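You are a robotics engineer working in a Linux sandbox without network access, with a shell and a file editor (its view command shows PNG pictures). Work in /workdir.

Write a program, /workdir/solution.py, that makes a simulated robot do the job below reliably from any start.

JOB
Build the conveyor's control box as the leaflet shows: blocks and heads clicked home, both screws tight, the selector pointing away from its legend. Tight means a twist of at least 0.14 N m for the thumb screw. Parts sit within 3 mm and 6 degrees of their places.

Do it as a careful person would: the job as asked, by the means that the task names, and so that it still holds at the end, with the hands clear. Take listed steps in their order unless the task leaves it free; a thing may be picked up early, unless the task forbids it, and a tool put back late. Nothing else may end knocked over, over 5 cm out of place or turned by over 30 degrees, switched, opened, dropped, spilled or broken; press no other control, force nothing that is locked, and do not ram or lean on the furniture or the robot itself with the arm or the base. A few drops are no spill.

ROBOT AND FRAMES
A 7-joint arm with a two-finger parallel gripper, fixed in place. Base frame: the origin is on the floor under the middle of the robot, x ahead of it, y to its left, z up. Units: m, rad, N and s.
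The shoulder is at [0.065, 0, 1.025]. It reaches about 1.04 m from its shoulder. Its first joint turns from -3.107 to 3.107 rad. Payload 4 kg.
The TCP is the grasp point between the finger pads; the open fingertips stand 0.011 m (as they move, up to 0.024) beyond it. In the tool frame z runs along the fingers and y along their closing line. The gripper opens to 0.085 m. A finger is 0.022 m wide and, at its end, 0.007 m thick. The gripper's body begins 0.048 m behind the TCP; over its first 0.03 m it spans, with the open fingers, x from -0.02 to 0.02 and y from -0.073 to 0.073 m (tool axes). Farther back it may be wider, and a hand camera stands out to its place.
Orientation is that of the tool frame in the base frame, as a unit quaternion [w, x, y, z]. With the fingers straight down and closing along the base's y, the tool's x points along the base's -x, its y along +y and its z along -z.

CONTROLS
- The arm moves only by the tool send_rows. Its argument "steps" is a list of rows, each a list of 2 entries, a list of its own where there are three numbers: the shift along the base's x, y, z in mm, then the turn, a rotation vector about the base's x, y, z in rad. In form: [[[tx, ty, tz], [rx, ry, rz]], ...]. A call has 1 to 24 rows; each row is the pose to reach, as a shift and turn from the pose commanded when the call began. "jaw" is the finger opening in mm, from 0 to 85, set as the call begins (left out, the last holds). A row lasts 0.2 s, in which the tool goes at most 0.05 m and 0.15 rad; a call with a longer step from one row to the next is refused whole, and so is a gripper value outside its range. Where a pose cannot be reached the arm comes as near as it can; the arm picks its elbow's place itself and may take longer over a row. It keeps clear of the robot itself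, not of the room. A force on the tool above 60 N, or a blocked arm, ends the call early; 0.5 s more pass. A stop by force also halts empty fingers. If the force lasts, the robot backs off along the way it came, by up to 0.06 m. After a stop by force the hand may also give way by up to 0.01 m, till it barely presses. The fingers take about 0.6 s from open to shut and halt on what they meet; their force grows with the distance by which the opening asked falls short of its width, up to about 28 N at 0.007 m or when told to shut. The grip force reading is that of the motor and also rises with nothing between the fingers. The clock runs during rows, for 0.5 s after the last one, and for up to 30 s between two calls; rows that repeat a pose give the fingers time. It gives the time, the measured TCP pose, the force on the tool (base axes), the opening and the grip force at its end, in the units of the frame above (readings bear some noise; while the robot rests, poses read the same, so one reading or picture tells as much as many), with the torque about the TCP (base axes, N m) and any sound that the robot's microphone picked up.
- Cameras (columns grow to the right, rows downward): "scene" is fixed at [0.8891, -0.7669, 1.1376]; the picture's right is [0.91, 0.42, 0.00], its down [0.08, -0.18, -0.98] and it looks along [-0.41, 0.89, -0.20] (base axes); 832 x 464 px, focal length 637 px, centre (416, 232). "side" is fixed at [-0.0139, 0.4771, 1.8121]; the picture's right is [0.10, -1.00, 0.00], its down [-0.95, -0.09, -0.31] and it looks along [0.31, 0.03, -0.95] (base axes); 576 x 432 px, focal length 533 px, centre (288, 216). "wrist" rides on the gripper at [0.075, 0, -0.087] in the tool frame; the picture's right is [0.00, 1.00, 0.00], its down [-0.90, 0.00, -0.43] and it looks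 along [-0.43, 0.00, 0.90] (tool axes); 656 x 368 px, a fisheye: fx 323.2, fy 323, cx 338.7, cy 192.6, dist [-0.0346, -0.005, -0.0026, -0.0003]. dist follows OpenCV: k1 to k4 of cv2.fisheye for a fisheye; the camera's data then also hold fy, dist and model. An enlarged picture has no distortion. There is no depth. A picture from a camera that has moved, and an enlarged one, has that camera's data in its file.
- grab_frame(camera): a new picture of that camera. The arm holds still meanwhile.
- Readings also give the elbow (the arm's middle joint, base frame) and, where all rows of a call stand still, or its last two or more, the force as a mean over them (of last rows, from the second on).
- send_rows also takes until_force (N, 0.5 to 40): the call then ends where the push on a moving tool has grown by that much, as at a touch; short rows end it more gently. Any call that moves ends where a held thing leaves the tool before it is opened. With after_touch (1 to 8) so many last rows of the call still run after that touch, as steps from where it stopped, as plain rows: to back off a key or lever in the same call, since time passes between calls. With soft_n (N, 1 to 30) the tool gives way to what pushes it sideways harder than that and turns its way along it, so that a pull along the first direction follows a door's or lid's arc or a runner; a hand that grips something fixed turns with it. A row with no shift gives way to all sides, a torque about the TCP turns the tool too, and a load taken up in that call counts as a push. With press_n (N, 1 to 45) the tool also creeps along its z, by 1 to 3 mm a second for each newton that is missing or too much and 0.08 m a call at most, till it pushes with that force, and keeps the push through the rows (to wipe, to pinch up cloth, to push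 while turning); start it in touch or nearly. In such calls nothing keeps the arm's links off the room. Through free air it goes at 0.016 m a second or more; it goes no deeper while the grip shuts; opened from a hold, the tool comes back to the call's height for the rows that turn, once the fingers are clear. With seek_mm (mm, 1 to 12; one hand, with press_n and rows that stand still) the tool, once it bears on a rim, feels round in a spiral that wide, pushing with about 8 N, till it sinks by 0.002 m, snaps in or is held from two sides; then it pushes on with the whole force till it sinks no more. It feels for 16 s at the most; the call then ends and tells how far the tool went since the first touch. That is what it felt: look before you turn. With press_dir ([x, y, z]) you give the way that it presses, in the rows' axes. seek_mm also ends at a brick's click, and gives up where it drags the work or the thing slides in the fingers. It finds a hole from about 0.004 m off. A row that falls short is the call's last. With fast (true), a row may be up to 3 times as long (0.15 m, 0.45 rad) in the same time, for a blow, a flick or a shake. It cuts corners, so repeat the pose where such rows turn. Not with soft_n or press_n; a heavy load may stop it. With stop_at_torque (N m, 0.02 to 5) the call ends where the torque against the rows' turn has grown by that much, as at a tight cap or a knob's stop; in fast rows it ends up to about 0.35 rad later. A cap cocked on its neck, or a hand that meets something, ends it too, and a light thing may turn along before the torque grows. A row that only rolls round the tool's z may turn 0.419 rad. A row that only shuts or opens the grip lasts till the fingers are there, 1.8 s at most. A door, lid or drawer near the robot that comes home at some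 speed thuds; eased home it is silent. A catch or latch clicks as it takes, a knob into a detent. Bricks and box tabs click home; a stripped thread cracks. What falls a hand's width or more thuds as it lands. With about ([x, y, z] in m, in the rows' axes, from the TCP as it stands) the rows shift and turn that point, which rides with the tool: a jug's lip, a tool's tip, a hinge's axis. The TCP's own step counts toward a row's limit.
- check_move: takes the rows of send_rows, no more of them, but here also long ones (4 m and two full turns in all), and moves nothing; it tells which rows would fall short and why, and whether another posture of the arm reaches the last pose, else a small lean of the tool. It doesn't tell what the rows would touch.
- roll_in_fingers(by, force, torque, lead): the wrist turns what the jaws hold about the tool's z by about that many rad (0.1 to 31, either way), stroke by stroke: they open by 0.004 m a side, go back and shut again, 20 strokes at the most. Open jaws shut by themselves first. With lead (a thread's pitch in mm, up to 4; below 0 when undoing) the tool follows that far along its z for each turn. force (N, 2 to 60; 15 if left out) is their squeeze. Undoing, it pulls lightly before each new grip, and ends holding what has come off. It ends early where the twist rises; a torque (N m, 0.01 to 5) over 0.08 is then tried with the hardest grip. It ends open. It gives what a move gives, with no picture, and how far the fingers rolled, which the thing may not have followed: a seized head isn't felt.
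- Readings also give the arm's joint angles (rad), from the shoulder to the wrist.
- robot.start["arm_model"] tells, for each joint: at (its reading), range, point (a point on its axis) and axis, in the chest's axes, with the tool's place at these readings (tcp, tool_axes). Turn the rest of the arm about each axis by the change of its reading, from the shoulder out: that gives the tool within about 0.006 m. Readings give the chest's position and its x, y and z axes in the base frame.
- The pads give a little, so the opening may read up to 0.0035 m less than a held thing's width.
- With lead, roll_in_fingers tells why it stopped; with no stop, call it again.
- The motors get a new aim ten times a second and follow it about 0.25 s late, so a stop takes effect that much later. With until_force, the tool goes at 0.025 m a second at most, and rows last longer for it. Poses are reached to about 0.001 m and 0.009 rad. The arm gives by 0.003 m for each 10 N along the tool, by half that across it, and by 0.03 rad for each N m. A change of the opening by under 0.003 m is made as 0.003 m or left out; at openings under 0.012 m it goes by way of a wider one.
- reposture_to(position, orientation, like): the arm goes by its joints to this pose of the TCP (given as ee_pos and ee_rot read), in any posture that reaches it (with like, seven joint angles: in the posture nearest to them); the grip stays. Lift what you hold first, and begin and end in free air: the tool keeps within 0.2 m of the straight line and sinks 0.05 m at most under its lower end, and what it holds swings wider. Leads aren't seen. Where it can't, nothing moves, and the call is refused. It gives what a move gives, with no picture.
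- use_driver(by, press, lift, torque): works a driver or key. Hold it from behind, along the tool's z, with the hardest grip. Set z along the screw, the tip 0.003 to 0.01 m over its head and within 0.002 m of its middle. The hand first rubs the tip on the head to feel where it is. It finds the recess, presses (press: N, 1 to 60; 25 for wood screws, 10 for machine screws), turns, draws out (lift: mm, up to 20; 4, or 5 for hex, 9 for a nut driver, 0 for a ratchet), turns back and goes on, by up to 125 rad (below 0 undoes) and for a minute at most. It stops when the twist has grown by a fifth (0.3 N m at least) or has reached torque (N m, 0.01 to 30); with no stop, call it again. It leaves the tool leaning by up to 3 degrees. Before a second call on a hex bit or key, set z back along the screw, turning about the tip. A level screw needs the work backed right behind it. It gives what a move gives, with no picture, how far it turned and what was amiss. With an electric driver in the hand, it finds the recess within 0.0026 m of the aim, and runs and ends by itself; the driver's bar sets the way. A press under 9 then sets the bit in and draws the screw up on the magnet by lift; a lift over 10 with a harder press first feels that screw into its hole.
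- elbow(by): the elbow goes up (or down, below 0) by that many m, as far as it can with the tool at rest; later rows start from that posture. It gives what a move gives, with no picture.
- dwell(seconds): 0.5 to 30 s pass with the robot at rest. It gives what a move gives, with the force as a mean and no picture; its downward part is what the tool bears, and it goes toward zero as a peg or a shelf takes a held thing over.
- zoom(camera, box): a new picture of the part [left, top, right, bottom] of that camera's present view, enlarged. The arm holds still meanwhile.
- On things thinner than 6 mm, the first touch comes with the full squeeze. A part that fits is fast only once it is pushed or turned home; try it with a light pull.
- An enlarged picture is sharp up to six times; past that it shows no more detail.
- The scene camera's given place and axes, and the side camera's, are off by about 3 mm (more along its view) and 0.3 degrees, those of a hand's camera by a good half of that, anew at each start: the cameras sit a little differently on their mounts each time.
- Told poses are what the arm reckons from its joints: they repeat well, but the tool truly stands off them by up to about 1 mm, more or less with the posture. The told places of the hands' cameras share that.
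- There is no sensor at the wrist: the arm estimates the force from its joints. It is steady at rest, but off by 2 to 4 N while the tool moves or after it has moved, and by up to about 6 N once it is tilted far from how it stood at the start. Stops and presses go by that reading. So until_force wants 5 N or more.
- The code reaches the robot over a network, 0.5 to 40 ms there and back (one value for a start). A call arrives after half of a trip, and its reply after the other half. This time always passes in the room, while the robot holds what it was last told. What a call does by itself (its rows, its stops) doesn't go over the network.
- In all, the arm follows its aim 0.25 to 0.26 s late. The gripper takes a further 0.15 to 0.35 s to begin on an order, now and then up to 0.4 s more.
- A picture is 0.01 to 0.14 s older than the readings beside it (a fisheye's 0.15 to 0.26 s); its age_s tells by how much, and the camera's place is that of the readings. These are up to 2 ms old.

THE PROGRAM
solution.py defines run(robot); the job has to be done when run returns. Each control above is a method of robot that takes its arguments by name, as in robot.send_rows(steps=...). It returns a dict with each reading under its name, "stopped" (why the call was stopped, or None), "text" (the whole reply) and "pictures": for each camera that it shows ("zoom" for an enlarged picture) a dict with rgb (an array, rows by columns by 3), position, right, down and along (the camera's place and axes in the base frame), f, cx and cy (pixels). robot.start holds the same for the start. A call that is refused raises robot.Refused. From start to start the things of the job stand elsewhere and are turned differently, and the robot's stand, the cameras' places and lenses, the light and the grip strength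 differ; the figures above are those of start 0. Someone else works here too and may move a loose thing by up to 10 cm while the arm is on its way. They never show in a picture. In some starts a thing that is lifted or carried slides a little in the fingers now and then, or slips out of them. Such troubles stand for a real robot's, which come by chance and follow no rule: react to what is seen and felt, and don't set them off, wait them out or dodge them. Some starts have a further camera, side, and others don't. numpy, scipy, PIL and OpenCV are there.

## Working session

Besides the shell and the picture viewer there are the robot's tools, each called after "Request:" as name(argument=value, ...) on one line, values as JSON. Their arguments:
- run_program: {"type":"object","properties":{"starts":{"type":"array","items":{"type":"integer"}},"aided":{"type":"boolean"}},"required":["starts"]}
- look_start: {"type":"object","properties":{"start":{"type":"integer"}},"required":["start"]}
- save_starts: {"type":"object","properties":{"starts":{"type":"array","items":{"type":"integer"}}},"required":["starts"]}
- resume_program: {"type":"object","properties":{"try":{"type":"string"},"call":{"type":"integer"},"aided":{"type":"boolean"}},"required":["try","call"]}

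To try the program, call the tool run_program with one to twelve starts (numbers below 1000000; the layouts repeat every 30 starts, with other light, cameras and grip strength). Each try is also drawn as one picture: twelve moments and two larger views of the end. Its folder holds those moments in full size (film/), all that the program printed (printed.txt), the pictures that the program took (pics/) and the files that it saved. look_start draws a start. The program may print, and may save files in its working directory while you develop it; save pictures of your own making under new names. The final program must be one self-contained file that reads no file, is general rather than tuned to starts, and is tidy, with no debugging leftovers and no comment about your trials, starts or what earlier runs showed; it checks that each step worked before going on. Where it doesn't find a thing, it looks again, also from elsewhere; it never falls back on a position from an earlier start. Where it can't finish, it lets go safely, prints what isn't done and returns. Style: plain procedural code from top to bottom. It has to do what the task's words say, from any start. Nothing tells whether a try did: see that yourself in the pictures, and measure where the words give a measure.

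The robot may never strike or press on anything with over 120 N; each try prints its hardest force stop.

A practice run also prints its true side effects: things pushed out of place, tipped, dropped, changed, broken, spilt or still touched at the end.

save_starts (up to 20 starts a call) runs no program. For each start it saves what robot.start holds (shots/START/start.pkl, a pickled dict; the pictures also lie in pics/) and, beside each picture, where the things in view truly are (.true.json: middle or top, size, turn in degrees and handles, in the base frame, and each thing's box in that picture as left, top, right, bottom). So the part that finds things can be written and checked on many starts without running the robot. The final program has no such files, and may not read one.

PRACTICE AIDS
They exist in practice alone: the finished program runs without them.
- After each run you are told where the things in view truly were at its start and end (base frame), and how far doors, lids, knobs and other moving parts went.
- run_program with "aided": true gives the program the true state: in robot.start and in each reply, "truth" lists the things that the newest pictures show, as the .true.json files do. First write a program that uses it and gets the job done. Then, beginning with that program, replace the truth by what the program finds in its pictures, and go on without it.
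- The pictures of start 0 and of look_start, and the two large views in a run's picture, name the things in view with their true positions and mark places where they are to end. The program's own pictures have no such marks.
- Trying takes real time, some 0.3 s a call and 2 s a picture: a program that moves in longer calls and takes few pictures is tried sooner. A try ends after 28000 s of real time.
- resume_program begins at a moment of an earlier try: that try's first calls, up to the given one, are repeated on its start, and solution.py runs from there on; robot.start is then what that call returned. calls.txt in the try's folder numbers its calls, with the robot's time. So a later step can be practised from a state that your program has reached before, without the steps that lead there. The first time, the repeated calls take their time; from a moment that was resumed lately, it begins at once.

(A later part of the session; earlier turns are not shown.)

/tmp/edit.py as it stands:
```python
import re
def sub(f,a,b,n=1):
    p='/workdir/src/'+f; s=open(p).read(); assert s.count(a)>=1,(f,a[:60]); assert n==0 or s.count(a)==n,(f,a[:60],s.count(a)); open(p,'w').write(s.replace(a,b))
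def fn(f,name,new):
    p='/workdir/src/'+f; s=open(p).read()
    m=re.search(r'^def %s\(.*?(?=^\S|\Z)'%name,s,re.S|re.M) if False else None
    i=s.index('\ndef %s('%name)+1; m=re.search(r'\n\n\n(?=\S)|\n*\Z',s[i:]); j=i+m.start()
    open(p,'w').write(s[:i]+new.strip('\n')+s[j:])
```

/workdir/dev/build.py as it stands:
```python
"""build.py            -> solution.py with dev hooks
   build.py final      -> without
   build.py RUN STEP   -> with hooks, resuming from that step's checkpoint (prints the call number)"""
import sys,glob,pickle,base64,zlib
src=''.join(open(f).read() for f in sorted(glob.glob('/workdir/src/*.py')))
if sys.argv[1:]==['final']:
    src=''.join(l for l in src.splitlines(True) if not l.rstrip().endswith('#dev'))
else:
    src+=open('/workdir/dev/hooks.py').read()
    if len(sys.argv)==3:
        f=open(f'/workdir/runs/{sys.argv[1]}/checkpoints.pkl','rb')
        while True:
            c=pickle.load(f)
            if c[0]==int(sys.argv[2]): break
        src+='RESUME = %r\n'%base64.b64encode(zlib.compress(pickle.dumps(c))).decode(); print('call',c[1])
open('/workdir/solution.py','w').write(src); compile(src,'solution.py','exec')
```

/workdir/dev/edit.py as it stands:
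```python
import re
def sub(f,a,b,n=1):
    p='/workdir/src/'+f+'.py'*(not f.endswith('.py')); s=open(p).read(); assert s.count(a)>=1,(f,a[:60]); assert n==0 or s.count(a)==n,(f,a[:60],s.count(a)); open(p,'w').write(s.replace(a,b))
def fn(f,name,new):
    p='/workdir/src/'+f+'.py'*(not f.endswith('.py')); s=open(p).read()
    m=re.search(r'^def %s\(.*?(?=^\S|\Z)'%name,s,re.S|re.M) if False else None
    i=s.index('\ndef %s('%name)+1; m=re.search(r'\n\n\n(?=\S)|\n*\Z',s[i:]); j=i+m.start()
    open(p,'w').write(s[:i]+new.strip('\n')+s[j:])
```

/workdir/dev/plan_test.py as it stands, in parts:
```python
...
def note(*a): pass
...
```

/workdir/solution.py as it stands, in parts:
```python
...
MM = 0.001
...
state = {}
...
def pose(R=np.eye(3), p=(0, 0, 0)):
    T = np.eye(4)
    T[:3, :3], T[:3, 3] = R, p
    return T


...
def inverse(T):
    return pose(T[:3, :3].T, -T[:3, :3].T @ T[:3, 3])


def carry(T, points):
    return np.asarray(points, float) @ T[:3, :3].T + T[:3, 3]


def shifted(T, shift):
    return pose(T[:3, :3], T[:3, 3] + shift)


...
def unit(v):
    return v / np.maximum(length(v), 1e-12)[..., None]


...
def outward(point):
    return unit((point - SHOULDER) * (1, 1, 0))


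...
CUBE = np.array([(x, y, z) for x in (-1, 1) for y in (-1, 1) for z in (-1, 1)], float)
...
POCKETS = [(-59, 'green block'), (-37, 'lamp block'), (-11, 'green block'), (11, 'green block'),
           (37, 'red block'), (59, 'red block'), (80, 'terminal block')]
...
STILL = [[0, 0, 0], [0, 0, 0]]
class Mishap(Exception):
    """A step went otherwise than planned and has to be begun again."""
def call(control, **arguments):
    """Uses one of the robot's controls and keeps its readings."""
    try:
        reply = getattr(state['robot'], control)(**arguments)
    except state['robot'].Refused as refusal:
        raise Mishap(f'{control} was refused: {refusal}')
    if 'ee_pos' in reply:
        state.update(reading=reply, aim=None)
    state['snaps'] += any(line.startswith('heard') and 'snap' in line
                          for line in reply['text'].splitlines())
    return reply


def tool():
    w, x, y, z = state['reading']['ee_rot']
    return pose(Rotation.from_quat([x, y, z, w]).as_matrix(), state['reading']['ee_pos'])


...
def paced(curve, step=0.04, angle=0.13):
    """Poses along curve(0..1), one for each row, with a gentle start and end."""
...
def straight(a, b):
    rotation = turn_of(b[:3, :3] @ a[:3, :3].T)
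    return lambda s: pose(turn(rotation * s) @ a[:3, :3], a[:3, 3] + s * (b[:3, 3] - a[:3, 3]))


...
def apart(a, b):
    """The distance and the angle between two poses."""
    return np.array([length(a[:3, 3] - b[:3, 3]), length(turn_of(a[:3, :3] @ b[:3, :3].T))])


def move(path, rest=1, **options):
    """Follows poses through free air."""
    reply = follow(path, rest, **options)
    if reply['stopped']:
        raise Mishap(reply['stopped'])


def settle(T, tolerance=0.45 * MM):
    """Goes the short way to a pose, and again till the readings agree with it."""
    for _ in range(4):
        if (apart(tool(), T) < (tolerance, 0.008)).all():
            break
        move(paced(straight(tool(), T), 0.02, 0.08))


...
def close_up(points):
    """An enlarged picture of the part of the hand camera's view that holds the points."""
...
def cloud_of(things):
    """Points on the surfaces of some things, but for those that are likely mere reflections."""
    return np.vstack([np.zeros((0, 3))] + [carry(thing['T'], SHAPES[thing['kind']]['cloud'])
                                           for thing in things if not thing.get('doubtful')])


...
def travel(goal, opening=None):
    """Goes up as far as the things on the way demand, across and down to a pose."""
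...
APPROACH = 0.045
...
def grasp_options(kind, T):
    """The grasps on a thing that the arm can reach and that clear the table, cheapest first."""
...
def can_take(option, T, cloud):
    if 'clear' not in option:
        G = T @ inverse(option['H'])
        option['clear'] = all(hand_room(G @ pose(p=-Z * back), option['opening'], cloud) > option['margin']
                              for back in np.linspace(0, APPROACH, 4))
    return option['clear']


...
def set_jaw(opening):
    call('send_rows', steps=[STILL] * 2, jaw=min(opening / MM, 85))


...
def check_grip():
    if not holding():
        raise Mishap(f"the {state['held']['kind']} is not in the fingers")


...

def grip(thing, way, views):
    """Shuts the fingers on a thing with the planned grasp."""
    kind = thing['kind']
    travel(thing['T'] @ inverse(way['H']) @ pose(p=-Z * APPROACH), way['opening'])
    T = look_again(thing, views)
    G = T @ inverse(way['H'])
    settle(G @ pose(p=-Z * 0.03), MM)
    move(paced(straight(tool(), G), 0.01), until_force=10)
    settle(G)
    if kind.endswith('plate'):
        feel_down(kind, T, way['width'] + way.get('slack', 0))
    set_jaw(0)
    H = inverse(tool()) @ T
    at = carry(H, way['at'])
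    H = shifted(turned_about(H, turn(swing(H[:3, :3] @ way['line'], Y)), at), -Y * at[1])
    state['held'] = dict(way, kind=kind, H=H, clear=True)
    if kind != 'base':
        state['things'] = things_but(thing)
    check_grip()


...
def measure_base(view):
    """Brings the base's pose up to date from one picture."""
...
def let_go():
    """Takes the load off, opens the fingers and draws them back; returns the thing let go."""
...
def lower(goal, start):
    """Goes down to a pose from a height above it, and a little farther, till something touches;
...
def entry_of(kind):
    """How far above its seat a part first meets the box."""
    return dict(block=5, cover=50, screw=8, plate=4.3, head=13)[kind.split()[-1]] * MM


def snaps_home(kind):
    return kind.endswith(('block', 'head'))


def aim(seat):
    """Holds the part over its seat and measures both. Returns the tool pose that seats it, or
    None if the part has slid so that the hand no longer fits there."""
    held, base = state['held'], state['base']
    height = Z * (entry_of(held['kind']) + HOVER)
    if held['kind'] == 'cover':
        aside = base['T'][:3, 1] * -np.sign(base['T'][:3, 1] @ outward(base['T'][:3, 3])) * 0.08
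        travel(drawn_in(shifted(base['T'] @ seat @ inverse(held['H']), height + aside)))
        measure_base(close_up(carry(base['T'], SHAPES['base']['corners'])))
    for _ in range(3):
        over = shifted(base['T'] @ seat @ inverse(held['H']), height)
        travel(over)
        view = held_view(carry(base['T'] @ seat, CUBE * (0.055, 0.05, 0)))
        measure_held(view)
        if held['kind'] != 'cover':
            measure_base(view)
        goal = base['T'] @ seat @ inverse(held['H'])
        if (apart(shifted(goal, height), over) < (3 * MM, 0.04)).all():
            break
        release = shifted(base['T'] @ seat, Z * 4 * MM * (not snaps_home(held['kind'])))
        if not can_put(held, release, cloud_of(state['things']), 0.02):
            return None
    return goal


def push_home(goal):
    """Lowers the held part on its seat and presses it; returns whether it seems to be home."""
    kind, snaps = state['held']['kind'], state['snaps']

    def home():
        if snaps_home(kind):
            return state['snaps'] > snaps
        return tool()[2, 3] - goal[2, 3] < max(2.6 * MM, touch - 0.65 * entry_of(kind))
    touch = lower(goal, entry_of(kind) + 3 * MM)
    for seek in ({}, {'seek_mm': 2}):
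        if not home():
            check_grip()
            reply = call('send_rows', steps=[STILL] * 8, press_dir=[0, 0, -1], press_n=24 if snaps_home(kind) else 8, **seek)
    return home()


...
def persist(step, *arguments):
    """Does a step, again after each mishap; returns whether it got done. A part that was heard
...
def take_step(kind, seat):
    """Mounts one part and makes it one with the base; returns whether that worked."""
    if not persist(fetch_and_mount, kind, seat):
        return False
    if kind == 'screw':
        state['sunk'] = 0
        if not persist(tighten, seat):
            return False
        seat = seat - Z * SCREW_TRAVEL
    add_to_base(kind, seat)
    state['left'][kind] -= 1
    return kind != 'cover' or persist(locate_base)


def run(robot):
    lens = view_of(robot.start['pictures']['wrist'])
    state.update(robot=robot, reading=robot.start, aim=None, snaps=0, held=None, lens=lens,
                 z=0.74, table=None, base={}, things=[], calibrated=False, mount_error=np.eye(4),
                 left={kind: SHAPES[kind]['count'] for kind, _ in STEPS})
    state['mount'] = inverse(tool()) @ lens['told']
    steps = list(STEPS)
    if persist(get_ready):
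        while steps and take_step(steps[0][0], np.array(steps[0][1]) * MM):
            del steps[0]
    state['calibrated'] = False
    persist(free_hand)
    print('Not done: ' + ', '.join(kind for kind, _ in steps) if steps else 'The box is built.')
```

```bash
cd /workdir && cat > /tmp/e1.py <<'E'
exec(open('/workdir/dev/edit.py').read())
sub('40_arm', """    state['snaps'] += any(line.startswith('heard') and 'snap' in line
                          for line in reply['text'].splitlines())
""", """    heard = ' '.join(line for line in reply['text'].splitlines() if line.startswith('heard'))
    state['snaps'] += 'snap' in heard
    state['pops'] += 'pop' in heard
""")
sub('70_work', """    None if the part has slid so that the hand no longer fits there.\"\"\"""", """    None if the pictures disagree or the part has slid so that the hand no longer fits there.\"\"\"""")
sub('70_work', """        if (apart(shifted(goal, height), over) < (3 * MM, 0.04)).all():
            break
""", """        if (apart(shifted(goal, height), over) < (3 * MM, 0.04)).all():
            return goal
""")
sub('70_work', """cloud_of(state['things']), 0.02):
            return None
    return goal
""", """cloud_of(state['things']), 0.02):
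            break
    return None
""")
fn('70_work','push_home','''
def press(force, **options):
    """Pushes down. The arm bends outward under a load, so a hard push is aimed a little inward."""
    check_grip()
    way = unit(-Z - outward(tool()[:3, 3]) * 0.15 * (force > 10 and not options))
    call('send_rows', steps=[STILL] * 8, press_dir=way.tolist(), press_n=force, **options)


def push_home(goal):
    """Lowers the held part on its seat and presses it; returns whether it seems to be home."""
    kind, snaps = state['held']['kind'], state['snaps']

    def height():
        return tool()[2, 3] - goal[2, 3]

    def home():
        note('pressed', '{}', (tool() - goal)[:3, 3] * 1000, state['reading']['ft_force'], state['snaps'] - snaps) if pressed[0] else None  #dev
        pressed[0] = 1  #dev
        if snaps_home(kind):
            return state['snaps'] > snaps
        return height() < max(2.6 * MM, touch - 0.65 * entry_of(kind))
    pressed = [0]  #dev
    touch, force = lower(goal, entry_of(kind) + 3 * MM), 24 if snaps_home(kind) else 8
    if home():
        return True
    press(force)
    if home():
        return True
    if kind.endswith('head') and height() < 6.5 * MM:
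        press(32)
    else:
        press(force, seek_mm=2)
    return home()


def press_again(kind, seat):
    """Grips a block in its pocket and presses it down, since it may have left its catch."""
    base, cloud = state['base'], cloud_of(state['things'])
    T = base['T'] @ pose(p=seat)
    way = next((option for option in grasp_options(kind, T) if can_take(option, T, cloud)), None)
    if not way:
        raise Mishap(f'the {kind} cannot be grasped')
    hold = pose(p=seat) @ inverse(way['H'])
    travel(base['T'] @ hold @ pose(p=-Z * APPROACH), way['opening'])
    measure_base(close_up(carry(base['T'], seat + CUBE * (0.055, 0.05, 0))))
    reach_in(base['T'] @ hold)
    set_jaw(0)
    state['held'] = dict(way, kind='base', H=inverse(hold))
    press(24)
    note('pressed again', (tool() - base['T'] @ hold)[:3, 3] * 1000, state['reading']['ft_force'], state['snaps'])  #dev
    let_go()
''')
sub('70_work', """def grip(thing, way, views):""", """def reach_in(G):
    \"\"\"Brings the open fingers, along their own length, round what they are to grip.\"\"\"
    settle(G @ pose(p=-Z * 0.03), MM)
    move(paced(straight(tool(), G), 0.01), until_force=10)
    settle(G)


def grip(thing, way, views):""")
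sub('70_work', """    G = T @ inverse(way['H'])
    settle(G @ pose(p=-Z * 0.03), MM)
    move(paced(straight(tool(), G), 0.01), until_force=10)
    settle(G)
""", """    G = T @ inverse(way['H'])  #dev
    reach_in(T @ inverse(way['H']))
""")
sub('80_run', """    if not persist(fetch_and_mount, kind, seat):
        return False
""", """    pops = state['pops']
    if not persist(fetch_and_mount, kind, seat):
        return False
""")
sub('80_run', """    return kind != 'cover' or persist(locate_base)
""", """    if kind.endswith('block') and state['pops'] > pops:
        return all(persist(press_again, block, np.r_[x * MM, seat[1:]])
                   for x, block in POCKETS if -1 < seat[0] / MM - x < 30)
    return kind != 'cover' or persist(locate_base)
""")
sub('80_run', "aim=None, snaps=0, held=None, lens=lens,", "aim=None, snaps=0, pops=0, held=None, lens=lens,")
E
python3 /tmp/e1.py && python3 dev/build.py 022_start58 2 && python3 - <<'E'
s=open('/workdir/solution.py').read()
s=s.replace("    if persist(get_ready):\n        while steps","    state['pops']=0\n    for x, block in POCKETS[:2]:\n        print(block, persist(press_again, block, np.r_[x * MM, 0, 12.5 * MM]), state['snaps'])\n    steps=[]\n    if persist(get_ready):\n        while steps")
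open('/workdir/solution.py','w').write(s)
E
```

```text
call 118
```

Request:
resume_program(try="022_start58", call=118)

```text
start 58: the program crashed; ended at 331 s after 0 calls; force stops 0; side effects: none; picture: runs/024_start58/film.png
truly, at the start (base frame, m): control box base middle [0.398, 0.414, 0.771], turned -134.0 degrees; control box cover middle [0.735, 0.201, 0.769], turned -11.0 degrees; green legend plate middle [0.402, 0.552, 0.742], turned -52.0 degrees; white legend plate middle [0.284, 0.465, 0.742], turned -127.0 degrees; yellow legend plate middle [0.027, 0.619, 0.751], turned 43.0 degrees; green contact block middle [0.216, 0.328, 0.756], turned -81.0 degrees; lamp block middle [0.008, 0.505, 0.756], turned -80.0 degrees; green contact block middle [0.174, 0.357, 0.756], turned 131.0 degrees; green contact block middle [0.129, 0.42, 0.756], turned -109.0 degrees; red contact block middle [0.084, 0.388, 0.756], turned 177.0 degrees; red contact block middle [0.045, 0.454, 0.756], turned 108.0 degrees; terminal block middle [0.231, 0.422, 0.754], turned -116.0 degrees; thumb screw middle [0.548, 0.242, 0.754], turned 7.0 degrees; thumb screw middle [0.452, 0.335, 0.754], turned -167.0 degrees; green button head middle [0.543, -0.018, 0.754], turned -157.0 degrees; selector head middle [0.552, 0.399, 0.761], turned 49.0 degrees
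truly, at the end (base frame, m): control box base middle [0.398, 0.414, 0.771], turned -134.0 degrees; control box cover middle [0.735, 0.201, 0.769], turned -11.0 degrees; green legend plate middle [0.402, 0.552, 0.742], turned -52.0 degrees; white legend plate middle [0.284, 0.465, 0.742], turned -127.0 degrees; yellow legend plate middle [0.027, 0.619, 0.751], turned 43.0 degrees; green contact block middle [0.216, 0.328, 0.756], turned -81.0 degrees; lamp block middle [0.424, 0.441, 0.769], turned -134.0 degrees; green contact block middle [0.174, 0.357, 0.756], turned 131.0 degrees; green contact block middle [0.439, 0.456, 0.768], turned -133.0 degrees; red contact block middle [0.084, 0.388, 0.756], turned 177.0 degrees; red contact block middle [0.045, 0.454, 0.756], turned 108.0 degrees; terminal block middle [0.231, 0.422, 0.754], turned -116.0 degrees; thumb screw middle [0.548, 0.242, 0.754], turned 7.0 degrees; thumb screw middle [0.452, 0.335, 0.754], turned -167.0 degrees; green button head middle [0.543, -0.018, 0.754], turned -157.0 degrees; selector head middle [0.552, 0.399, 0.761], turned 49.0 degrees
Traceback (most recent call last):
  File "solution.py", line 2154, in run
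    lens = view_of(robot.start['pictures']['wrist'])
                   ~~~~~~~~~~~~~~~~~~~~~~~^^^^^^^^^
KeyError: 'wrist'
```

```bash
cd /workdir && cat > /tmp/e2.py <<'E'
exec(open('/workdir/dev/edit.py').read())
sub('80_run', """def run(robot):
""", """def run(robot):
    if RESUME: robot.start['pictures'] = robot.grab_frame(camera='wrist')['pictures']  #dev
""")
E
python3 /tmp/e2.py && python3 dev/build.py 022_start58 2 && python3 - <<'E'
s=open('/workdir/solution.py').read()
s=s.replace("    if persist(get_ready):\n        while steps","    state['pops']=0\n    for x, block in POCKETS[:2]:\n        print(block, persist(press_again, block, np.r_[x * MM, 0, 12.5 * MM]), state['snaps'])\n    steps=[]\n    if persist(get_ready):\n        while steps")
open('/workdir/solution.py','w').write(s)
E
```

```text
call 118
```

Request:
resume_program(try="022_start58", call=118)

```text
start 58: the program ran to its end; ended at 368 s after 27 calls; force stops 0; side effects: none; picture: runs/025_start58/film.png
truly, at the start (base frame, m): control box base middle [0.398, 0.414, 0.771], turned -134.0 degrees; control box cover middle [0.735, 0.201, 0.769], turned -11.0 degrees; green legend plate middle [0.402, 0.552, 0.742], turned -52.0 degrees; white legend plate middle [0.284, 0.465, 0.742], turned -127.0 degrees; yellow legend plate middle [0.027, 0.619, 0.751], turned 43.0 degrees; green contact block middle [0.216, 0.328, 0.756], turned -81.0 degrees; lamp block middle [0.008, 0.505, 0.756], turned -80.0 degrees; green contact block middle [0.174, 0.357, 0.756], turned 131.0 degrees; green contact block middle [0.129, 0.42, 0.756], turned -109.0 degrees; red contact block middle [0.084, 0.388, 0.756], turned 177.0 degrees; red contact block middle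 [0.045, 0.454, 0.756], turned 108.0 degrees; terminal block middle [0.231, 0.422, 0.754], turned -116.0 degrees; thumb screw middle [0.548, 0.242, 0.754], turned 7.0 degrees; thumb screw middle [0.452, 0.335, 0.754], turned -167.0 degrees; green button head middle [0.543, -0.018, 0.754], turned -157.0 degrees; selector head middle [0.552, 0.399, 0.761], turned 49.0 degrees
truly, at the end (base frame, m): control box base middle [0.398, 0.414, 0.771], turned -134.0 degrees; control box cover middle [0.735, 0.201, 0.769], turned -11.0 degrees; green legend plate middle [0.402, 0.552, 0.742], turned -52.0 degrees; white legend plate middle [0.284, 0.465, 0.742], turned -127.0 degrees; yellow legend plate middle [0.027, 0.619, 0.751], turned 43.0 degrees; green contact block middle [0.216, 0.328, 0.756], turned -81.0 degrees; lamp block middle [0.424, 0.441, 0.769], turned -134.0 degrees; green contact block middle [0.174, 0.357, 0.756], turned 131.0 degrees; green contact block middle [0.439, 0.456, 0.769], turned -133.0 degrees; red contact block middle [0.084, 0.388, 0.756], turned 177.0 degrees; red contact block middle [0.045, 0.454, 0.756], turned 108.0 degrees; terminal block middle [0.231, 0.422, 0.754], turned -116.0 degrees; thumb screw middle [0.548, 0.242, 0.754], turned 7.0 degrees; thumb screw middle [0.452, 0.335, 0.754], turned -167.0 degrees; green button head middle [0.543, -0.018, 0.754], turned -157.0 degrees; selector head middle [0.552, 0.399, 0.761], turned 49.0 degrees
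green block True 3
lamp block True 3
The box is built.
```

```bash
cd /workdir && python3 dev/build.py final && sed -n 1,58p src/10_models.py; echo ......; sed -n 146,260p src/10_models.py; cat src/20_camera.py src/30_fit.py
```

```text
# ---------------------------------------------------------------- shapes

# Colours of pixels and solids. KNOWN pixels belong to a thing found before, BLIND ones tell
# nothing; a METAL solid mirrors what is around it.
GREY, DARK, GREEN, RED, BLUE, YELLOW, WOOD, METAL, MAT, KNOWN, BLIND = range(11)
ARC = np.linspace(0, 2 * np.pi, 33)
CUBE = np.array([(x, y, z) for x in (-1, 1) for y in (-1, 1) for z in (-1, 1)], float)


def frame(x, y, z):
    """A level rectangle as a closed line."""
    return np.array([(x[i], y[j], z) for i, j in ((0, 0), (1, 0), (1, 1), (0, 1), (0, 0))]) * MM


def ring(radius, z, x=0.0, y=0.0):
    return np.stack([x + radius * np.cos(ARC), y + radius * np.sin(ARC), z + 0 * ARC], 1) * MM


def box(colour, x, y, z, sharp=True):
    """A solid box; the edges of a sharp one can be fitted to a picture."""
    low, high = np.array([x, y, z], float).T * MM
    middle, half = (low + high) / 2, (high - low) / 2
    lines = [frame(x, y, z[0]), frame(x, y, z[1])]
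    lines += [np.array([(a, b, z[0]), (a, b, z[1])]) * MM for a in x for b in y]
    return dict(colour=colour, middle=middle, half=half, round=False, sharp=sharp,
                corners=middle + CUBE * half, lines=lines if sharp else [])


def rod(colour, radius, z, x=0.0, y=0.0, sharp=True):
    """A solid upright cylinder."""
    lines = [ring(radius, z[0], x, y), ring(radius, z[1], x, y)]
    return dict(colour=colour, middle=np.array([x, y, (z[0] + z[1]) / 2]) * MM, round=True,
                half=np.array([radius, radius, (z[1] - z[0]) / 2]) * MM, sharp=sharp,
                corners=np.vstack([line[:-1:2] for line in lines]), lines=lines if sharp else [])


def around(half, middle=0.0):
    return middle - half, middle + half


def along_line(line, spacing):
    """Evenly spaced points of a line, and its direction at each."""
    steps = np.diff(line, axis=0)
    run = np.r_[0, np.cumsum(length(steps))]
    count = max(1, round(run[-1] / spacing))
    at = (np.arange(count) + 0.5) / count * run[-1]
    index = np.searchsorted(run, at) - 1
    direction = unit(steps)[index]
    return line[index] + direction * (at - run[index])[:, None], direction


def ticks(half, step):
    count = max(1, round(2 * half / step))
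    return ((np.arange(count) + 0.5) / count * 2 - 1) * half


def faces(solid, step):
......

POCKETS = [(-59, 'green block'), (-37, 'lamp block'), (-11, 'green block'), (11, 'green block'),
           (37, 'red block'), (59, 'red block'), (80, 'terminal block')]
POSTS = (-97, 97)
BOSSES = [(-48, 'green plate', 'button head'), (0, 'white plate', 'selector head'),
          (48, 'yellow plate', 'mushroom head')]
BLOCK_COLOURS = {'green block': GREEN, 'lamp block': GREY, 'red block': RED,
                 'terminal block': BLUE}

SHAPES = {
    'leaflet': shape([GREY], [box(GREY, around(210), (0, 300), (-4, 0))], spacing=6),
    'leaflet foot': shape([], [box(GREY, around(215), (0, 210), (0, 30))], spacing=6),
    'base': shape(
        [GREY],
        [box(GREY, around(140), around(42), (0, 7.8), sharp=False),
         box(GREY, around(110.2), around(30.2), (8, 10.8))]
        + [box(BLOCK_COLOURS[kind], around(5, x), around(16), (11, 12.4), sharp=False)
           for x, kind in POCKETS]
        + [box(GREY, around(104), y, (11, 20), sharp=False) for y in ((-26, -24), (24, 26))]
        + [box(GREY, around(5.9, x), around(5.9), (11, 62)) for x in POSTS],
        [frame(around(139), around(41.1), 8)]
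        + [frame(around(5, x), around(16), 12.4) for x, _ in POCKETS], spacing=2,
        grips=[((x, 0, 48), line, 11.8) for x in POSTS for line in (X, Y)]),
    'cover': shape(
        [GREY],
        [box(DARK, (110, 132), around(9), (16, 34), sharp=False),
         box(GREY, around(109.9), around(29.8), (0, 53.9))]
        + [box(GREY, around(14, x), around(14), (54, 58.2)) for x, _, _ in BOSSES]
        + [rod(METAL, 11, (58.2, 58.3), x, sharp=False) for x, _, _ in BOSSES],
        [ring(10.9, 58.3, x) for x, _, _ in BOSSES] + [ring(2.8, 53.9, x) for x in POSTS],
        spacing=2.5, grips=[((0, 0, 34), Y, 59.8)]),
    'green block': block_shape(GREEN, True, 3),
    'red block': block_shape(RED, True, 2),
    'lamp block': block_shape(GREY, True, 1),
    'terminal block': block_shape(BLUE, False, 1),
    'screw': shape([GREY], [rod(METAL, 2.47, (0, 12)), rod(METAL, 6, (12, 16)),
                            rod(METAL, 9.1, (16, 27.9))],
                   rests=[(0, 90, 0), (0, 180, 0)], turns=0, spacing=0.7, count=2,
                   grips=round_grips(22, 18.2)),
    'green plate': plate_shape(GREEN),
    'white plate': plate_shape(GREY),
    'yellow plate': plate_shape(YELLOW),
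    'button head': head_shape([GREEN, GREY], [rod(GREEN, 12.5, (22.4, 27))], [ring(15, 24)],
                              [(0, 80, 0), (0, 180, 0)]),
    'selector head': head_shape([GREY], [rod(DARK, 13.5, (22.4, 27.5)),
                                         box(DARK, around(4.4), around(15.7), (28, 41.4)),
                                         box(GREY, around(1.3), (2, 15.2), (41.9, 42))],
                                [ring(15, 24)], [(0, 115, 0), (0, -115, 0), (90, 0, 0), (-90, 0, 0)],
                                turns=1),
    'mushroom head': head_shape([RED], [rod(RED, 9, (22.4, 32), sharp=False),
                                        rod(RED, 19.05, (32, 39.7)),
                                        rod(RED, 13, (39.7, 45), sharp=False)], [],
                                [(0, 82, 0), (0, 180, 0)], grip=(35.5, 38.1)),
    'drilled rack': shape([WOOD], [box(WOOD, around(122), around(28), (0, 20))], turns=2, spacing=3),
    'slotted rack': shape(
        [WOOD], [box(WOOD, around(100), around(34), (0, 5))]
        + [box(WOOD, around(2, x), around(23), (5, 15)) for x in np.linspace(-82.5, 82.5, 6)],
        turns=2, spacing=3),
}
SHAPES['leaflet']['rests'] = [turn(X * np.pi / 3)]


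def add_to_base(kind, shift):
    """Makes a mounted part one with the base. The edges to fit are those of the base and its
    blocks at first, and the cover's once that is on."""
    base, part = SHAPES['base'], SHAPES[kind]
    solids = base['solids'] + [dict(s, middle=s['middle'] + shift, corners=s['corners'] + shift)
                               for s in part['solids']]
    lines, grips = base['lines'], base['grips']
    if kind.endswith('block'):
        lines = lines + [line + shift for line in part['lines']]
    if kind == 'cover':
        lines = [line + shift for line in part['lines']]
        grips = [(shift + at + X * x, line, width)
                 for at, line, width in part['grips'] for x in (-0.07, 0, 0.07)]
    whole = shape([GREY], [dict(s, lines=[], sharp=False) for s in solids], lines, spacing=2)
    SHAPES['base'] = dict(whole, grips=grips)


def tip_depth(opening):
    """How far the fingertips stand beyond the TCP at an opening."""
    return np.sqrt(0.05715 ** 2 - (opening / 2 - 0.0053) ** 2) - 0.0325


@lru_cache(64)
def hand_solids(opening):
    """The gripper at an opening, in the tool frame."""
    h, t = opening / 2 / MM, tip_depth(opening) / MM
    finger = [(around(11), (h, h + 7), (t - 37.5, t)),
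              (around(7.5), (h + 7, h + 14), (t - 40, t - 6.5)),
              (around(19.5), (max(h - 4, 4), h + 16), (t - 56, t - 38)),
              (around(14), (h + 16, h + 32), (t - 60, t - 42)),
              (around(19.5), (8, 62 + h / 4), (-100, t - 56))]
    solids = [box(DARK, x, side, z, sharp=False)
              for x, y, z in finger for side in (y, (-y[1], -y[0]))]
    return solids + [box(DARK, around(20), around(38), (-100, -48), sharp=False)]


HAND_REST = [rod(DARK, 40, (-160, -95)), rod(DARK, 47, (-360, -160)),
             box(DARK, (-57, -35), around(16), (-122, -80)),
             box(DARK, (40, 100), around(15), (-125, -82)),
             box(DARK, (30, 78), around(46), (-168, -138))]
REST_CORNERS = np.vstack([solid['corners'] for solid in HAND_REST])
HAND_CORNERS = np.vstack([solid['corners'] for solid in HAND_REST + hand_solids(0.06)])

# ---------------------------------------------------------------- pictures

def view_of(picture):
    """A picture with its camera's pose (x right, y down, z along) and lens."""
    axes = np.array([picture[name] for name in ('right', 'down', 'along')], float).T
    u, _, v = np.linalg.svd(axes)
    told = pose(u @ v, picture['position'])
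    return dict(rgb=picture['rgb'], told=told, camera=told,
                focal=np.array([picture['f'], picture.get('fy', picture['f'])]),
                centre=np.array([picture['cx'], picture['cy']]) - 0.5,
                dist=picture['dist'] if picture.get('model') == 'fisheye' else None)


def bent(view, angle):
    return angle * (1 + sum(k * angle ** (2 * i + 2) for i, k in enumerate(view['dist'])))


def project(view, points):
    local = (points - view['camera'][:3, 3]) @ view['camera'][:3, :3]
    across, depth = local[..., :2], local[..., 2:]
    if view['dist'] is None:
        return across / np.maximum(depth, 1e-3) * view['focal'] + view['centre']
    angle = np.arctan2(length(across)[..., None], depth)
    return unit(across) * bent(view, np.minimum(angle, 1.6)) * view['focal'] + view['centre']


def ray(view, pixel):
    across = (np.asarray(pixel, float) - view['centre']) / view['focal']
    if view['dist'] is None:
        return view['camera'][:3, :3] @ unit(np.r_[across, 1])
    angle = length(across)
    for _ in range(6):
        angle += length(across) - bent(view, angle)
    return view['camera'][:3, :3] @ np.r_[unit(across) * np.sin(angle), np.cos(angle)]


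def at_height(view, pixel, z):
    eye, direction = view['camera'][:3, 3], ray(view, pixel)
    return eye + direction * (z - eye[2]) / min(direction[2], -0.05)


def in_picture(view, pixels, margin=0):
    size = np.array(view['rgb'].shape[1::-1])
    return ((pixels >= margin) & (pixels <= size - 1 - margin)).all(-1)


def sample(image, pixels, how=cv2.INTER_LINEAR, outside=0):
    maps = pixels.astype(np.float32)
    return cv2.remap(image, maps[..., 0], maps[..., 1], how, borderValue=outside)


def teal(rgb):
    """Where a picture shows the table's mat, under any colour cast."""
    hue, saturation, value = cv2.split(cv2.cvtColor(cv2.blur(rgb, (3, 3)), cv2.COLOR_RGB2HSV))
    return (hue > 73) & (hue < 100) & (saturation > 50) & (saturation < 150) & (value > 35)


def find_table(views):
    """The mat's rectangle: a pose with x away from the robot and y along it, and half its size."""
    cell = 0.01
    ticks = np.arange(-1.5, 1.5, cell)
    grid = np.stack(np.meshgrid(ticks, ticks, [state['z']]), -1)[:, :, 0]
    mat = np.zeros(grid.shape[:2], np.uint8)
    for view in views:
        mat |= sample(teal(view['rgb']).astype(np.uint8), project(view, grid), cv2.INTER_NEAREST)
    mat = cv2.morphologyEx(mat, cv2.MORPH_OPEN, np.ones((3, 3), np.uint8))
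    outlines = cv2.findContours(mat, cv2.RETR_EXTERNAL, cv2.CHAIN_APPROX_SIMPLE)[0]
    if not outlines:
        return None
    middle, size, degrees = cv2.minAreaRect(max(outlines, key=cv2.contourArea))
    middle = np.r_[np.array(middle) * cell + ticks[0], state['z']]
    R = turn(Z * np.radians(degrees + (90 if size[0] > size[1] else 0)))
    if R[:, 0] @ (middle - SHOULDER) < 0:
        R = turn(Z * np.pi) @ R
    return pose(R, middle), np.sort(size) * cell / 2


# ---------------------------------------------------------------- fitting a shape's edges

def hidden(solids, T, eye, points, swell):
    """Which points lie behind the solids (swollen by so much) as seen from the eye."""
    back = inverse(T)
    start = carry(back, points)
    way = carry(back, eye) - start
    way[np.abs(way) < 1e-9] = 1e-9
    result = np.zeros(len(points), bool)
    for solid in solids:
        half, origin = solid['half'] + swell, start - solid['middle']
        if half.min() <= 0:
            continue
        one, two = (-half - origin) / way, (half - origin) / way
        enter, leave = np.minimum(one, two).max(1), np.maximum(one, two).min(1)
        if solid['round']:
            a, b = (way[:, :2] ** 2).sum(1), (way[:, :2] * origin[:, :2]).sum(1)
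            root = b ** 2 - a * ((origin[:, :2] ** 2).sum(1) - half[0] ** 2)
            width = np.sqrt(np.maximum(root, 0))
            enter, leave = np.maximum(enter, (-b - width) / a), np.minimum(leave, (-b + width) / a)
        result |= (enter < leave) & (leave > 0) & (enter < 1)
    return result


def visible_edges(kind, T, view, others):
    """Points on the shape's edges and outlines that the view shows, with the edges' directions."""
    model, eye = SHAPES[kind], view['camera'][:3, 3]
    points, directions = [model['points']], [model['directions']]
    for solid in model['solids']:
        to_eye = (carry(inverse(T), eye) - solid['middle']) * (1, 1, 0)
        if solid['round'] and solid['sharp'] and length(to_eye) > 1.5 * solid['half'][0]:
            for side in (-1, 1):
                angle = side * np.arccos(solid['half'][0] / length(to_eye))
                spot = solid['middle'] + turn(Z * angle) @ unit(to_eye) * solid['half'][0]
                line = along_line(spot + np.outer((-1, 1), Z) * solid['half'][2], model['spacing'])
                points.append(line[0])
                directions.append(line[1])
    points, directions = carry(T, np.vstack(points)), np.vstack(directions) @ T[:3, :3].T
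    keep = in_picture(view, project(view, points), 4)
    keep &= length(np.cross(directions, unit(points - eye))) > 0.25
    points, directions = points[keep], directions[keep]
    keep = ~hidden(model['solids'], T, eye, points, -0.15 * MM)
    for solids, place in [(hand_solids(view['gap']), view['tool'])] + list(others):
        keep &= ~hidden(solids, place, eye, points, 0.1 * MM)
    return points[keep], directions[keep]


def edge_offsets(view, points, directions, reach):
    """For edge points: the way across the edge, how far that way the picture's edge lies, how
    strong it is (0 to 1) and the size of a pixel there."""
    if 'smooth' not in view:
        level = cv2.GaussianBlur(np.sqrt(view['rgb'] * np.float32(255)), (0, 0), 1.0)
        grey = level.mean(2, keepdims=True)
        view['smooth'] = grey + 2.5 * (level - grey)
    across = unit(np.cross(directions, points - view['camera'][:3, 3]))
    pixels = project(view, points)
    step = project(view, points + across * MM) - pixels
    pixel = MM / length(step)
    slide = unit(project(view, points + directions * MM) - pixels)
    spread = np.maximum(reach / pixel, 1.2)[:, None]
    count = int(min(2.5 * spread.max(), 80)) + 2
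    offsets = np.arange(-count, count + 1.0)
    line = pixels[:, None] + unit(step)[:, None] * offsets[:, None]
    profile = sum(sample(view['smooth'], line + k * slide[:, None]) for k in (-1.5, 0, 1.5)) / 3
    slope = length(profile[:, 2:] - profile[:, :-2]) / 2
    slope *= in_picture(view, line, 4)[:, 1:-1]
    before, here, after = slope[:, :-2], slope[:, 1:-1], slope[:, 2:]
    strength = here ** 2 / (here ** 2 + 3.5 ** 2) * (here >= before) * (here > after)
    liking = strength * here ** 0.5 * np.exp(-0.5 * (offsets[2:-2] / spread) ** 2)
    rows, best = np.arange(len(points)), liking.argmax(1)
    a, b, c = before[rows, best], here[rows, best], after[rows, best]
    found = offsets[2:-2][best] + np.clip(0.5 * (c - a) / np.maximum(2 * b - a - c, 1e-6), -1, 1)
    return across, found * pixel, strength[rows, best], pixel


def edge_equations(kind, T, view, reach, others):
    """Edge points, their across directions, offsets and weights, and the share of each that fits."""
    points, directions = visible_edges(kind, T, view, others)
    if len(points) == 0:
        return points, points, np.zeros(0), np.zeros(0), np.zeros(0)
    across, offset, strength, pixel = edge_offsets(view, points, directions, reach)
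    scale = np.maximum(reach, 1.2 * pixel)
    weight = strength / (1 + (offset / scale) ** 2) ** 2 / (scale + MM) ** 2
    fits = strength * np.exp(-0.5 * (offset / np.maximum(0.3 * MM, 0.8 * pixel)) ** 2)
    return points, across, offset, weight, fits


def nudged(T, twist, point):
    return shifted(turned_about(T, turn(twist[3:]), point), twist[:3])


FREE = np.array([0.03, 0.03, 0.03, 1, 1, 1])
LYING = np.array([0.03, 0.03, 0.0002, 0.002, 0.002, 1])
POSE_ERROR = 0.35 * MM


def fit(kind, T, views, give=FREE, reach=2 * MM, others=(), axes=np.eye(3)):
    """Moves a pose till the shape's edges lie on the pictures' edges. give is how far it may go
    along and about the axes. As the arm's told poses err, the shape may slip a little in each view
    but the last. Returns the pose and the share of the edges that was found."""
    model, start, slips = SHAPES[kind], T, np.zeros((len(views), 3))
    basis = np.kron(np.eye(2), axes)
    stiffness = block_diag(basis @ np.diag(1 / give ** 2) @ basis.T,
                           np.eye(slips.size - 3) / POSE_ERROR ** 2)
    for scale in np.r_[np.geomspace(reach, 0.3 * MM, 8), 0.3 * MM, 0.3 * MM]:
        middle = carry(T, model['middle'])
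        gone = np.r_[middle - carry(start, model['middle']),
                     turn_of(T[:3, :3] @ start[:3, :3].T), slips[:-1].ravel()]
        parts = [edge_equations(kind, shifted(T, slip), view, scale, others)
                 for view, slip in zip(views, slips)]
        points, across, offset, weight, fits = (np.concatenate(part) for part in zip(*parts))
        if len(points) < 15:
            return start, 0.0
        rows = np.hstack([across, np.cross(points - middle, across),
                          block_diag(*(part[1] for part in parts))[:, :-3]])
        normal = rows.T @ (rows * weight[:, None]) + stiffness
        step = np.linalg.solve(normal, rows.T @ (weight * offset) - stiffness @ gone)
        if model['turns'] == 0:
            step[3:6] -= T[:3, 2] * (step[3:6] @ T[:3, 2])
        T = nudged(T, step[:6], middle)
        slips[:-1] = np.clip(slips[:-1] + step[6:].reshape(-1, 3), -2 * MM, 2 * MM)
    return T, float(fits.mean())


def best_fit(fits):
    return max(fits, key=lambda result: result[1])


def fit_mount(base, views, shifts, reach):
    """The base's pose and the camera's error on its mount, from views of it from several sides."""
    marks, sights = SHAPES['base']['points'][::25], []
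    for view in views:
        fits = [fit('base', base @ pose(p=(x * MM, y * MM, 0)), [view],
                    FREE * (1, 1, 0.1, 0.01, 0.01, 1), reach) for x, y in product(shifts, shifts)]
        points = carry(best_fit(fits)[0], marks)
        shown = in_picture(view, project(view, points))
        sights.append((view['told'], marks[shown], carry(inverse(view['camera']), points[shown])))

    def poses(x):
        return (nudged(base, np.r_[x[:3], 0, 0, x[3]], base[:3, 3]),
                pose(turn(np.r_[x[7:], 0]), x[4:7]))

    def misses(x):
        T, error = poses(x)
        rays = [np.cross(unit(seen), carry(inverse(told @ error) @ T, points)).ravel()
                for told, points, seen in sights]
        return np.concatenate(rays + [0.5 * x[4:7], 0.3 * x[7:]]) / MM
    base, error = poses(least_squares(misses, np.zeros(9), loss='soft_l1', f_scale=0.5).x)
    for view in views:
        view['camera'] = view['told'] @ error
    return base, error
```

```bash
cd /workdir && cat src/35_find.py
```

```text
# ---------------------------------------------------------------- finding things by their colours

# How much a pixel's label (column) speaks for a solid of some colour (row) in front of it.
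EVIDENCE = np.array([
    # grey dark green  red  blue yellow wood metal  mat known blind
    [1.0, 0.4, -0.3, -0.6, -0.4, -0.6, -0.3, 0, -0.8, -0.1, 0],
    [0.6, 1.2, -0.3, -0.6, -0.3, -0.6, -0.3, 0, -0.6, -0.1, 0],
    [0.1, 0.1, 1.3, -0.6, -0.6, -0.3, -0.6, 0, -1.0, -0.1, 0],
    [0.1, 0.1, -0.6, 1.3, -0.6, -0.6, 0.0, 0, -1.0, -0.1, 0],
    [0.1, 0.1, -0.6, -0.6, 1.3, -0.6, -0.6, 0, -1.0, -0.1, 0],
    [0.0, 0.0, 0.0, -0.6, -0.6, 1.3, 0.0, 0, -1.0, -0.1, 0],
    [-0.2, 0.3, -0.3, 0.0, -0.6, 0.2, 1.0, 0, -1.0, -0.1, 0],
    [0.3, 0.3, 0.0, 0.0, 0.0, 0.0, 0.0, 0, 0.0, -0.1, 0]], np.float32)
DICE = np.random.default_rng(0)


def colour_labels(rgb):
    """Each pixel's colour class, judged against the mat's colour so that the light cancels."""
    mat = teal(rgb)
    if mat.mean() > 0.1 or 'mat colour' not in state:
        state['mat colour'] = np.median(rgb[mat], 0)
    level = np.log((cv2.GaussianBlur(np.float32(rgb), (0, 0), 0.7) + 8) / (state['mat colour'] + 8))
    red, blue = level[..., 0] - level[..., 1], level[..., 2] - level[..., 1]
    hue = np.degrees(np.arctan2(blue, red - 0.33))
    vivid = np.hypot(red - 0.33, blue) > 0.17
    return np.select(
        [blue > 0.17, vivid & (np.abs(hue) < 17), vivid & (hue < 0) & (hue > -70),
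         (blue < -0.2) & (hue > -105), (blue < -0.14) & (hue <= -105),
         level.mean(2) < -1.0, red > 0.17],
        [BLUE, RED, WOOD, YELLOW, GREEN, DARK, GREY], MAT).astype(np.uint8)


def silhouette(chart, solids, T, swell):
    mask = np.zeros(chart['labels'].shape, np.uint8)
    for solid in solids:
        corners = solid['middle'] + (solid['corners'] - solid['middle']) * (1 + swell / solid['half'])
        pixels = np.clip(project(chart, carry(T, corners)), -9000, 9000)
        cv2.fillConvexPoly(mask, cv2.convexHull(np.int32(pixels * 4)), 1, shift=2)
    return mask > 0


def chart_of(view):
    """A view as colour labels on a plain pinhole picture, with the hand and the room blanked."""
    fisheye = view['dist'] is not None
    size, focal = ((800, 440), view['focal']) if fisheye else ((328, 328), view['focal'] / 2)
    chart = dict(camera=view['camera'], focal=focal, centre=np.array(size) / 2 - 0.5, dist=None)
    grid = np.stack(np.meshgrid(np.arange(size[0]), np.arange(size[1])), -1)
    local = np.dstack([(grid - chart['centre']) / focal, np.ones(size[::-1])])
    if fisheye:
        pixels = project(view, carry(view['camera'], local))
        labels = sample(colour_labels(view['rgb']), pixels, cv2.INTER_NEAREST, BLIND)
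    else:
        chart['centre'] = (view['centre'] - 0.5) / 2
        labels = colour_labels(cv2.resize(view['rgb'], size, interpolation=cv2.INTER_AREA))
    chart['labels'] = labels
    table, half = state['table']
    mat = box(MAT, around(half[0] / MM - 5), around(half[1] / MM - 5), (-1, 0))
    labels[~silhouette(chart, [mat], table, 0) & ~np.isin(labels, (GREEN, RED, YELLOW))] = BLIND
    labels[silhouette(chart, hand_solids(view['gap']), view['tool'], 2 * MM)] = BLIND
    labels[[0, -1]], labels[:, [0, -1]] = BLIND, BLIND
    return chart


def explain(charts, kind, T):
    """Marks the pixels that a thing accounts for as known."""
    solids = SHAPES[kind]['solids']
    if kind == 'leaflet':
        explain(charts, 'leaflet foot', T @ pose(SHAPES[kind]['rests'][0].T))
    for chart in charts:
        labels = chart['labels']
        for colour in {solid['colour'] for solid in solids}:
            own = [colour, DARK] + ([] if colour == WOOD else [GREY])
            mask = silhouette(chart, [s for s in solids if s['colour'] == colour], T,
                              2 * MM + 0.025 * SHAPES[kind]['radius'])
            labels[mask & (np.isin(labels, own) | ('leaflet' in kind) & (labels < MAT))] = KNOWN


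def scores(kind, turns, places, charts):
    """For many poses of a shape, the area in the charts that speaks for each, in square mm."""
    points, areas, colours = SHAPES[kind]['skin']
    middles = places + turns @ SHAPES[kind]['middle']
    normals = np.float32(unit(areas).T)
    upward, total = np.float32(turns[:, 2]) @ normals, 0
    for chart in charts:
        eye, axes, labels = chart['camera'][:3, 3], chart['camera'][:3, :3], chart['labels']
        sight = np.float32(unit(eye - middles))
        facing_eye = np.maximum(np.einsum('nij,ni->nj', np.float32(turns), sight) @ normals, 0)
        mirrors_room = (colours == METAL) & (2 * facing_eye * upward > sight[:, 2:])
        local = np.float32(axes.T @ turns) @ np.float32(points.T)
        local += np.float32((places - eye) @ axes)[..., None]
        depth = np.maximum(local[:, 2], np.float32(0.01))
        u, v = (np.int32(np.clip(local[:, i] / depth * np.float32(chart['focal'][i])
                                 + np.float32(chart['centre'][i] + 0.5), 0, labels.shape[1 - i] - 1))
                for i in (0, 1))
        evidence = EVIDENCE.take(np.where(mirrors_room, np.uint8(GREY), colours) * (BLIND + 1)
                                 + labels.take(v * labels.shape[1] + u))
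        nearness = (eye[2] - state['z']) / (eye[2] - middles[:, 2])
        total = total + (facing_eye * evidence) @ np.float32(length(areas)) * (nearness / MM) ** 2
    return total / len(charts)


def lowered(kind, turns, middles, lifts):
    """Origins of a shape at these turns, over these places, with its lowest point at these heights."""
    model = SHAPES[kind]
    places = middles - turns @ model['middle']
    places[:, 2] = state['z'] + lifts - (turns[:, 2] @ model['corners'].T).min(1)
    return places


def evolve(kind, turns, middles, lifts, charts, loose):
    """Breeds the best pose from first guesses; only loose ones may tilt and leave the table."""
    radius = SHAPES[kind]['radius']
    for scale in np.r_[np.geomspace(1, 0.07, 14 if loose else 8), 0]:
        places = lowered(kind, turns, middles, lifts)
        values = scores(kind, turns, places, charts) * (1 - lifts / 1.5)
        best = np.argsort(-values)[:20]
        if scale == 0:
            return pose(turns[best[0]], places[best[0]]), values[best[0]]
        pick = np.tile(best, 12 if loose else 6)
        noise = DICE.normal(size=(len(pick), 6)) * scale * DICE.uniform(0.3, 1, (len(pick), 1))
        noise[:20] = 0
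        spin = noise[:, 3:] * (0.35 * loose, 0.35 * loose, 0.35)
        spin[-20:, 2] += DICE.integers(1, 4, 20) * np.pi / 2
        turns = Rotation.from_rotvec(spin).as_matrix() @ turns[pick]
        middles = middles[pick] + noise[:, :3] * 0.2 * radius
        lifts = np.maximum(lifts[pick] + noise[:, 2] * 0.2 * radius * loose, 0)


def search(kind, chart, pixel, charts, loose, leanings=()):
    """Poses that explain the blob at a pixel as a thing of this kind, each with its score: one
    for each way it can rest on the table and, if loose, as many that lean or lie on something."""
    model, results, count = SHAPES[kind], [], 400
    eye, sight = chart['camera'][:3, 3], ray(chart, pixel)
    for free in (False, True)[:1 + loose]:
        for rest in model['rests'] + [turn(leaning) for leaning in leanings if free]:
            tilts = DICE.normal(size=(count, 3)) * (0.25 * free, 0.25 * free, 0)
            spins = np.outer(DICE.uniform(0, 2 * np.pi, count), Z)
            turns = (Rotation.from_rotvec(tilts) * Rotation.from_rotvec(spins)).as_matrix() @ rest
            lifts = DICE.uniform(size=count) ** 3 * 0.08 * free
            heights = lowered(kind, turns, np.zeros((count, 3)), lifts) + turns @ model['middle']
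            middles = eye + np.outer((heights[:, 2] - eye[2]) / sight[2], sight)
            middles += DICE.normal(size=(count, 3)) * 0.3 * model['radius']
            T, value = evolve(kind, turns, middles, lifts, charts, free)
            value *= (0.92 if free else 1) * (1 if T[2, 2] > 0.7 else 0.88)
            results.append(dict(kind=kind, T=T, score=value))
    return results


def blobs(chart):
    """The unexplained patches of a chart: area in square mm, colour, middle pixel and mask."""
    labels = np.where(chart['labels'] == DARK, GREY, chart['labels'])
    for colour in (GREY, GREEN, RED, BLUE, YELLOW, WOOD):
        mask = cv2.morphologyEx(np.uint8(labels == colour), cv2.MORPH_OPEN, np.ones((3, 3), np.uint8))
        _, index, boxes, middles = cv2.connectedComponentsWithStats(mask)
        for i in np.flatnonzero(boxes[1:, 4] > 20) + 1:
            spot, eye = at_height(chart, middles[i], state['z']), chart['camera'][:3, 3]
            slant = ray(chart, middles[i]) @ chart['camera'][:3, 2]
            area = boxes[i, 4] * (length(spot - eye) / chart['focal'][0] / MM) ** 2 * slant ** 3
            if area > 70:
                yield area, colour, middles[i], (index, i)


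def charts_showing(charts, point, most):
    def worth(chart):
        u, v = np.int32(np.clip(project(chart, point + CUBE * 0.012), 0,
                                np.array(chart['labels'].shape[::-1]) - 1)).T
        return (chart['labels'][v, u] != BLIND).mean() / length(chart['camera'][:3, 3] - point)
    return sorted((chart for chart in charts if worth(chart) > 0), key=worth)[::-1][:most]


def is_large(kind):
    return SHAPES[kind]['radius'] > 0.06


def middle_of(thing):
    return carry(thing['T'], SHAPES[thing['kind']]['middle'])


def recognise(views, known, kinds):
    """Finds things of the given kinds among what the known things leave unexplained."""
    charts, found, rivals = [chart_of(view) for view in views], [], []
    for thing in known:
        explain(charts, thing['kind'], thing['T'])
    for _ in range(80):
        patches = [(blob, chart) for chart in charts for blob in blobs(chart)]
        if not patches:
            break
        (area, colour, pixel, (index, i)), chart = max(patches, key=lambda patch: patch[0][0])
        spot, large = at_height(chart, pixel, state['z'] + 0.015), area > 3500
        taken = {thing['kind']: thing['T'] for thing in known + found if is_large(thing['kind'])}
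        loose = not large and any(distance(SHAPES[kind]['solids'], carry(inverse(T), [spot])) < 0.04
                                  for kind, T in taken.items())
        near = charts_showing(charts, spot, 6 if large else 4) or [chart]
        results = [result for kind in kinds
                   if colour in SHAPES[kind]['colours'] and is_large(kind) == large
                   for result in search(kind, chart, pixel, near, loose)]
        results.sort(key=lambda result: result['score'])
        best = [result for result in results if result['kind'] not in taken][-1:]
        if best and best[0]['score'] > max(120, 0.15 * area):
            found += best
            rivals.append({result['kind']: result for result in results})
            explain(charts, best[0]['kind'], best[0]['T'])
        if (chart['labels'][index == i] < MAT).mean() > 0.7:
            chart['labels'][index == i] = KNOWN
    state['charts'] = charts  #dev
    # There is one of each large thing: two of them change names if both together fit better so.
    for i, j in combinations([i for i, thing in enumerate(found) if is_large(thing['kind'])], 2):
        one, two = rivals[i].get(found[j]['kind']), rivals[j].get(found[i]['kind'])
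        if one and two and one['score'] + two['score'] > found[i]['score'] + found[j]['score']:
            found[i], found[j] = one, two
    return found
```

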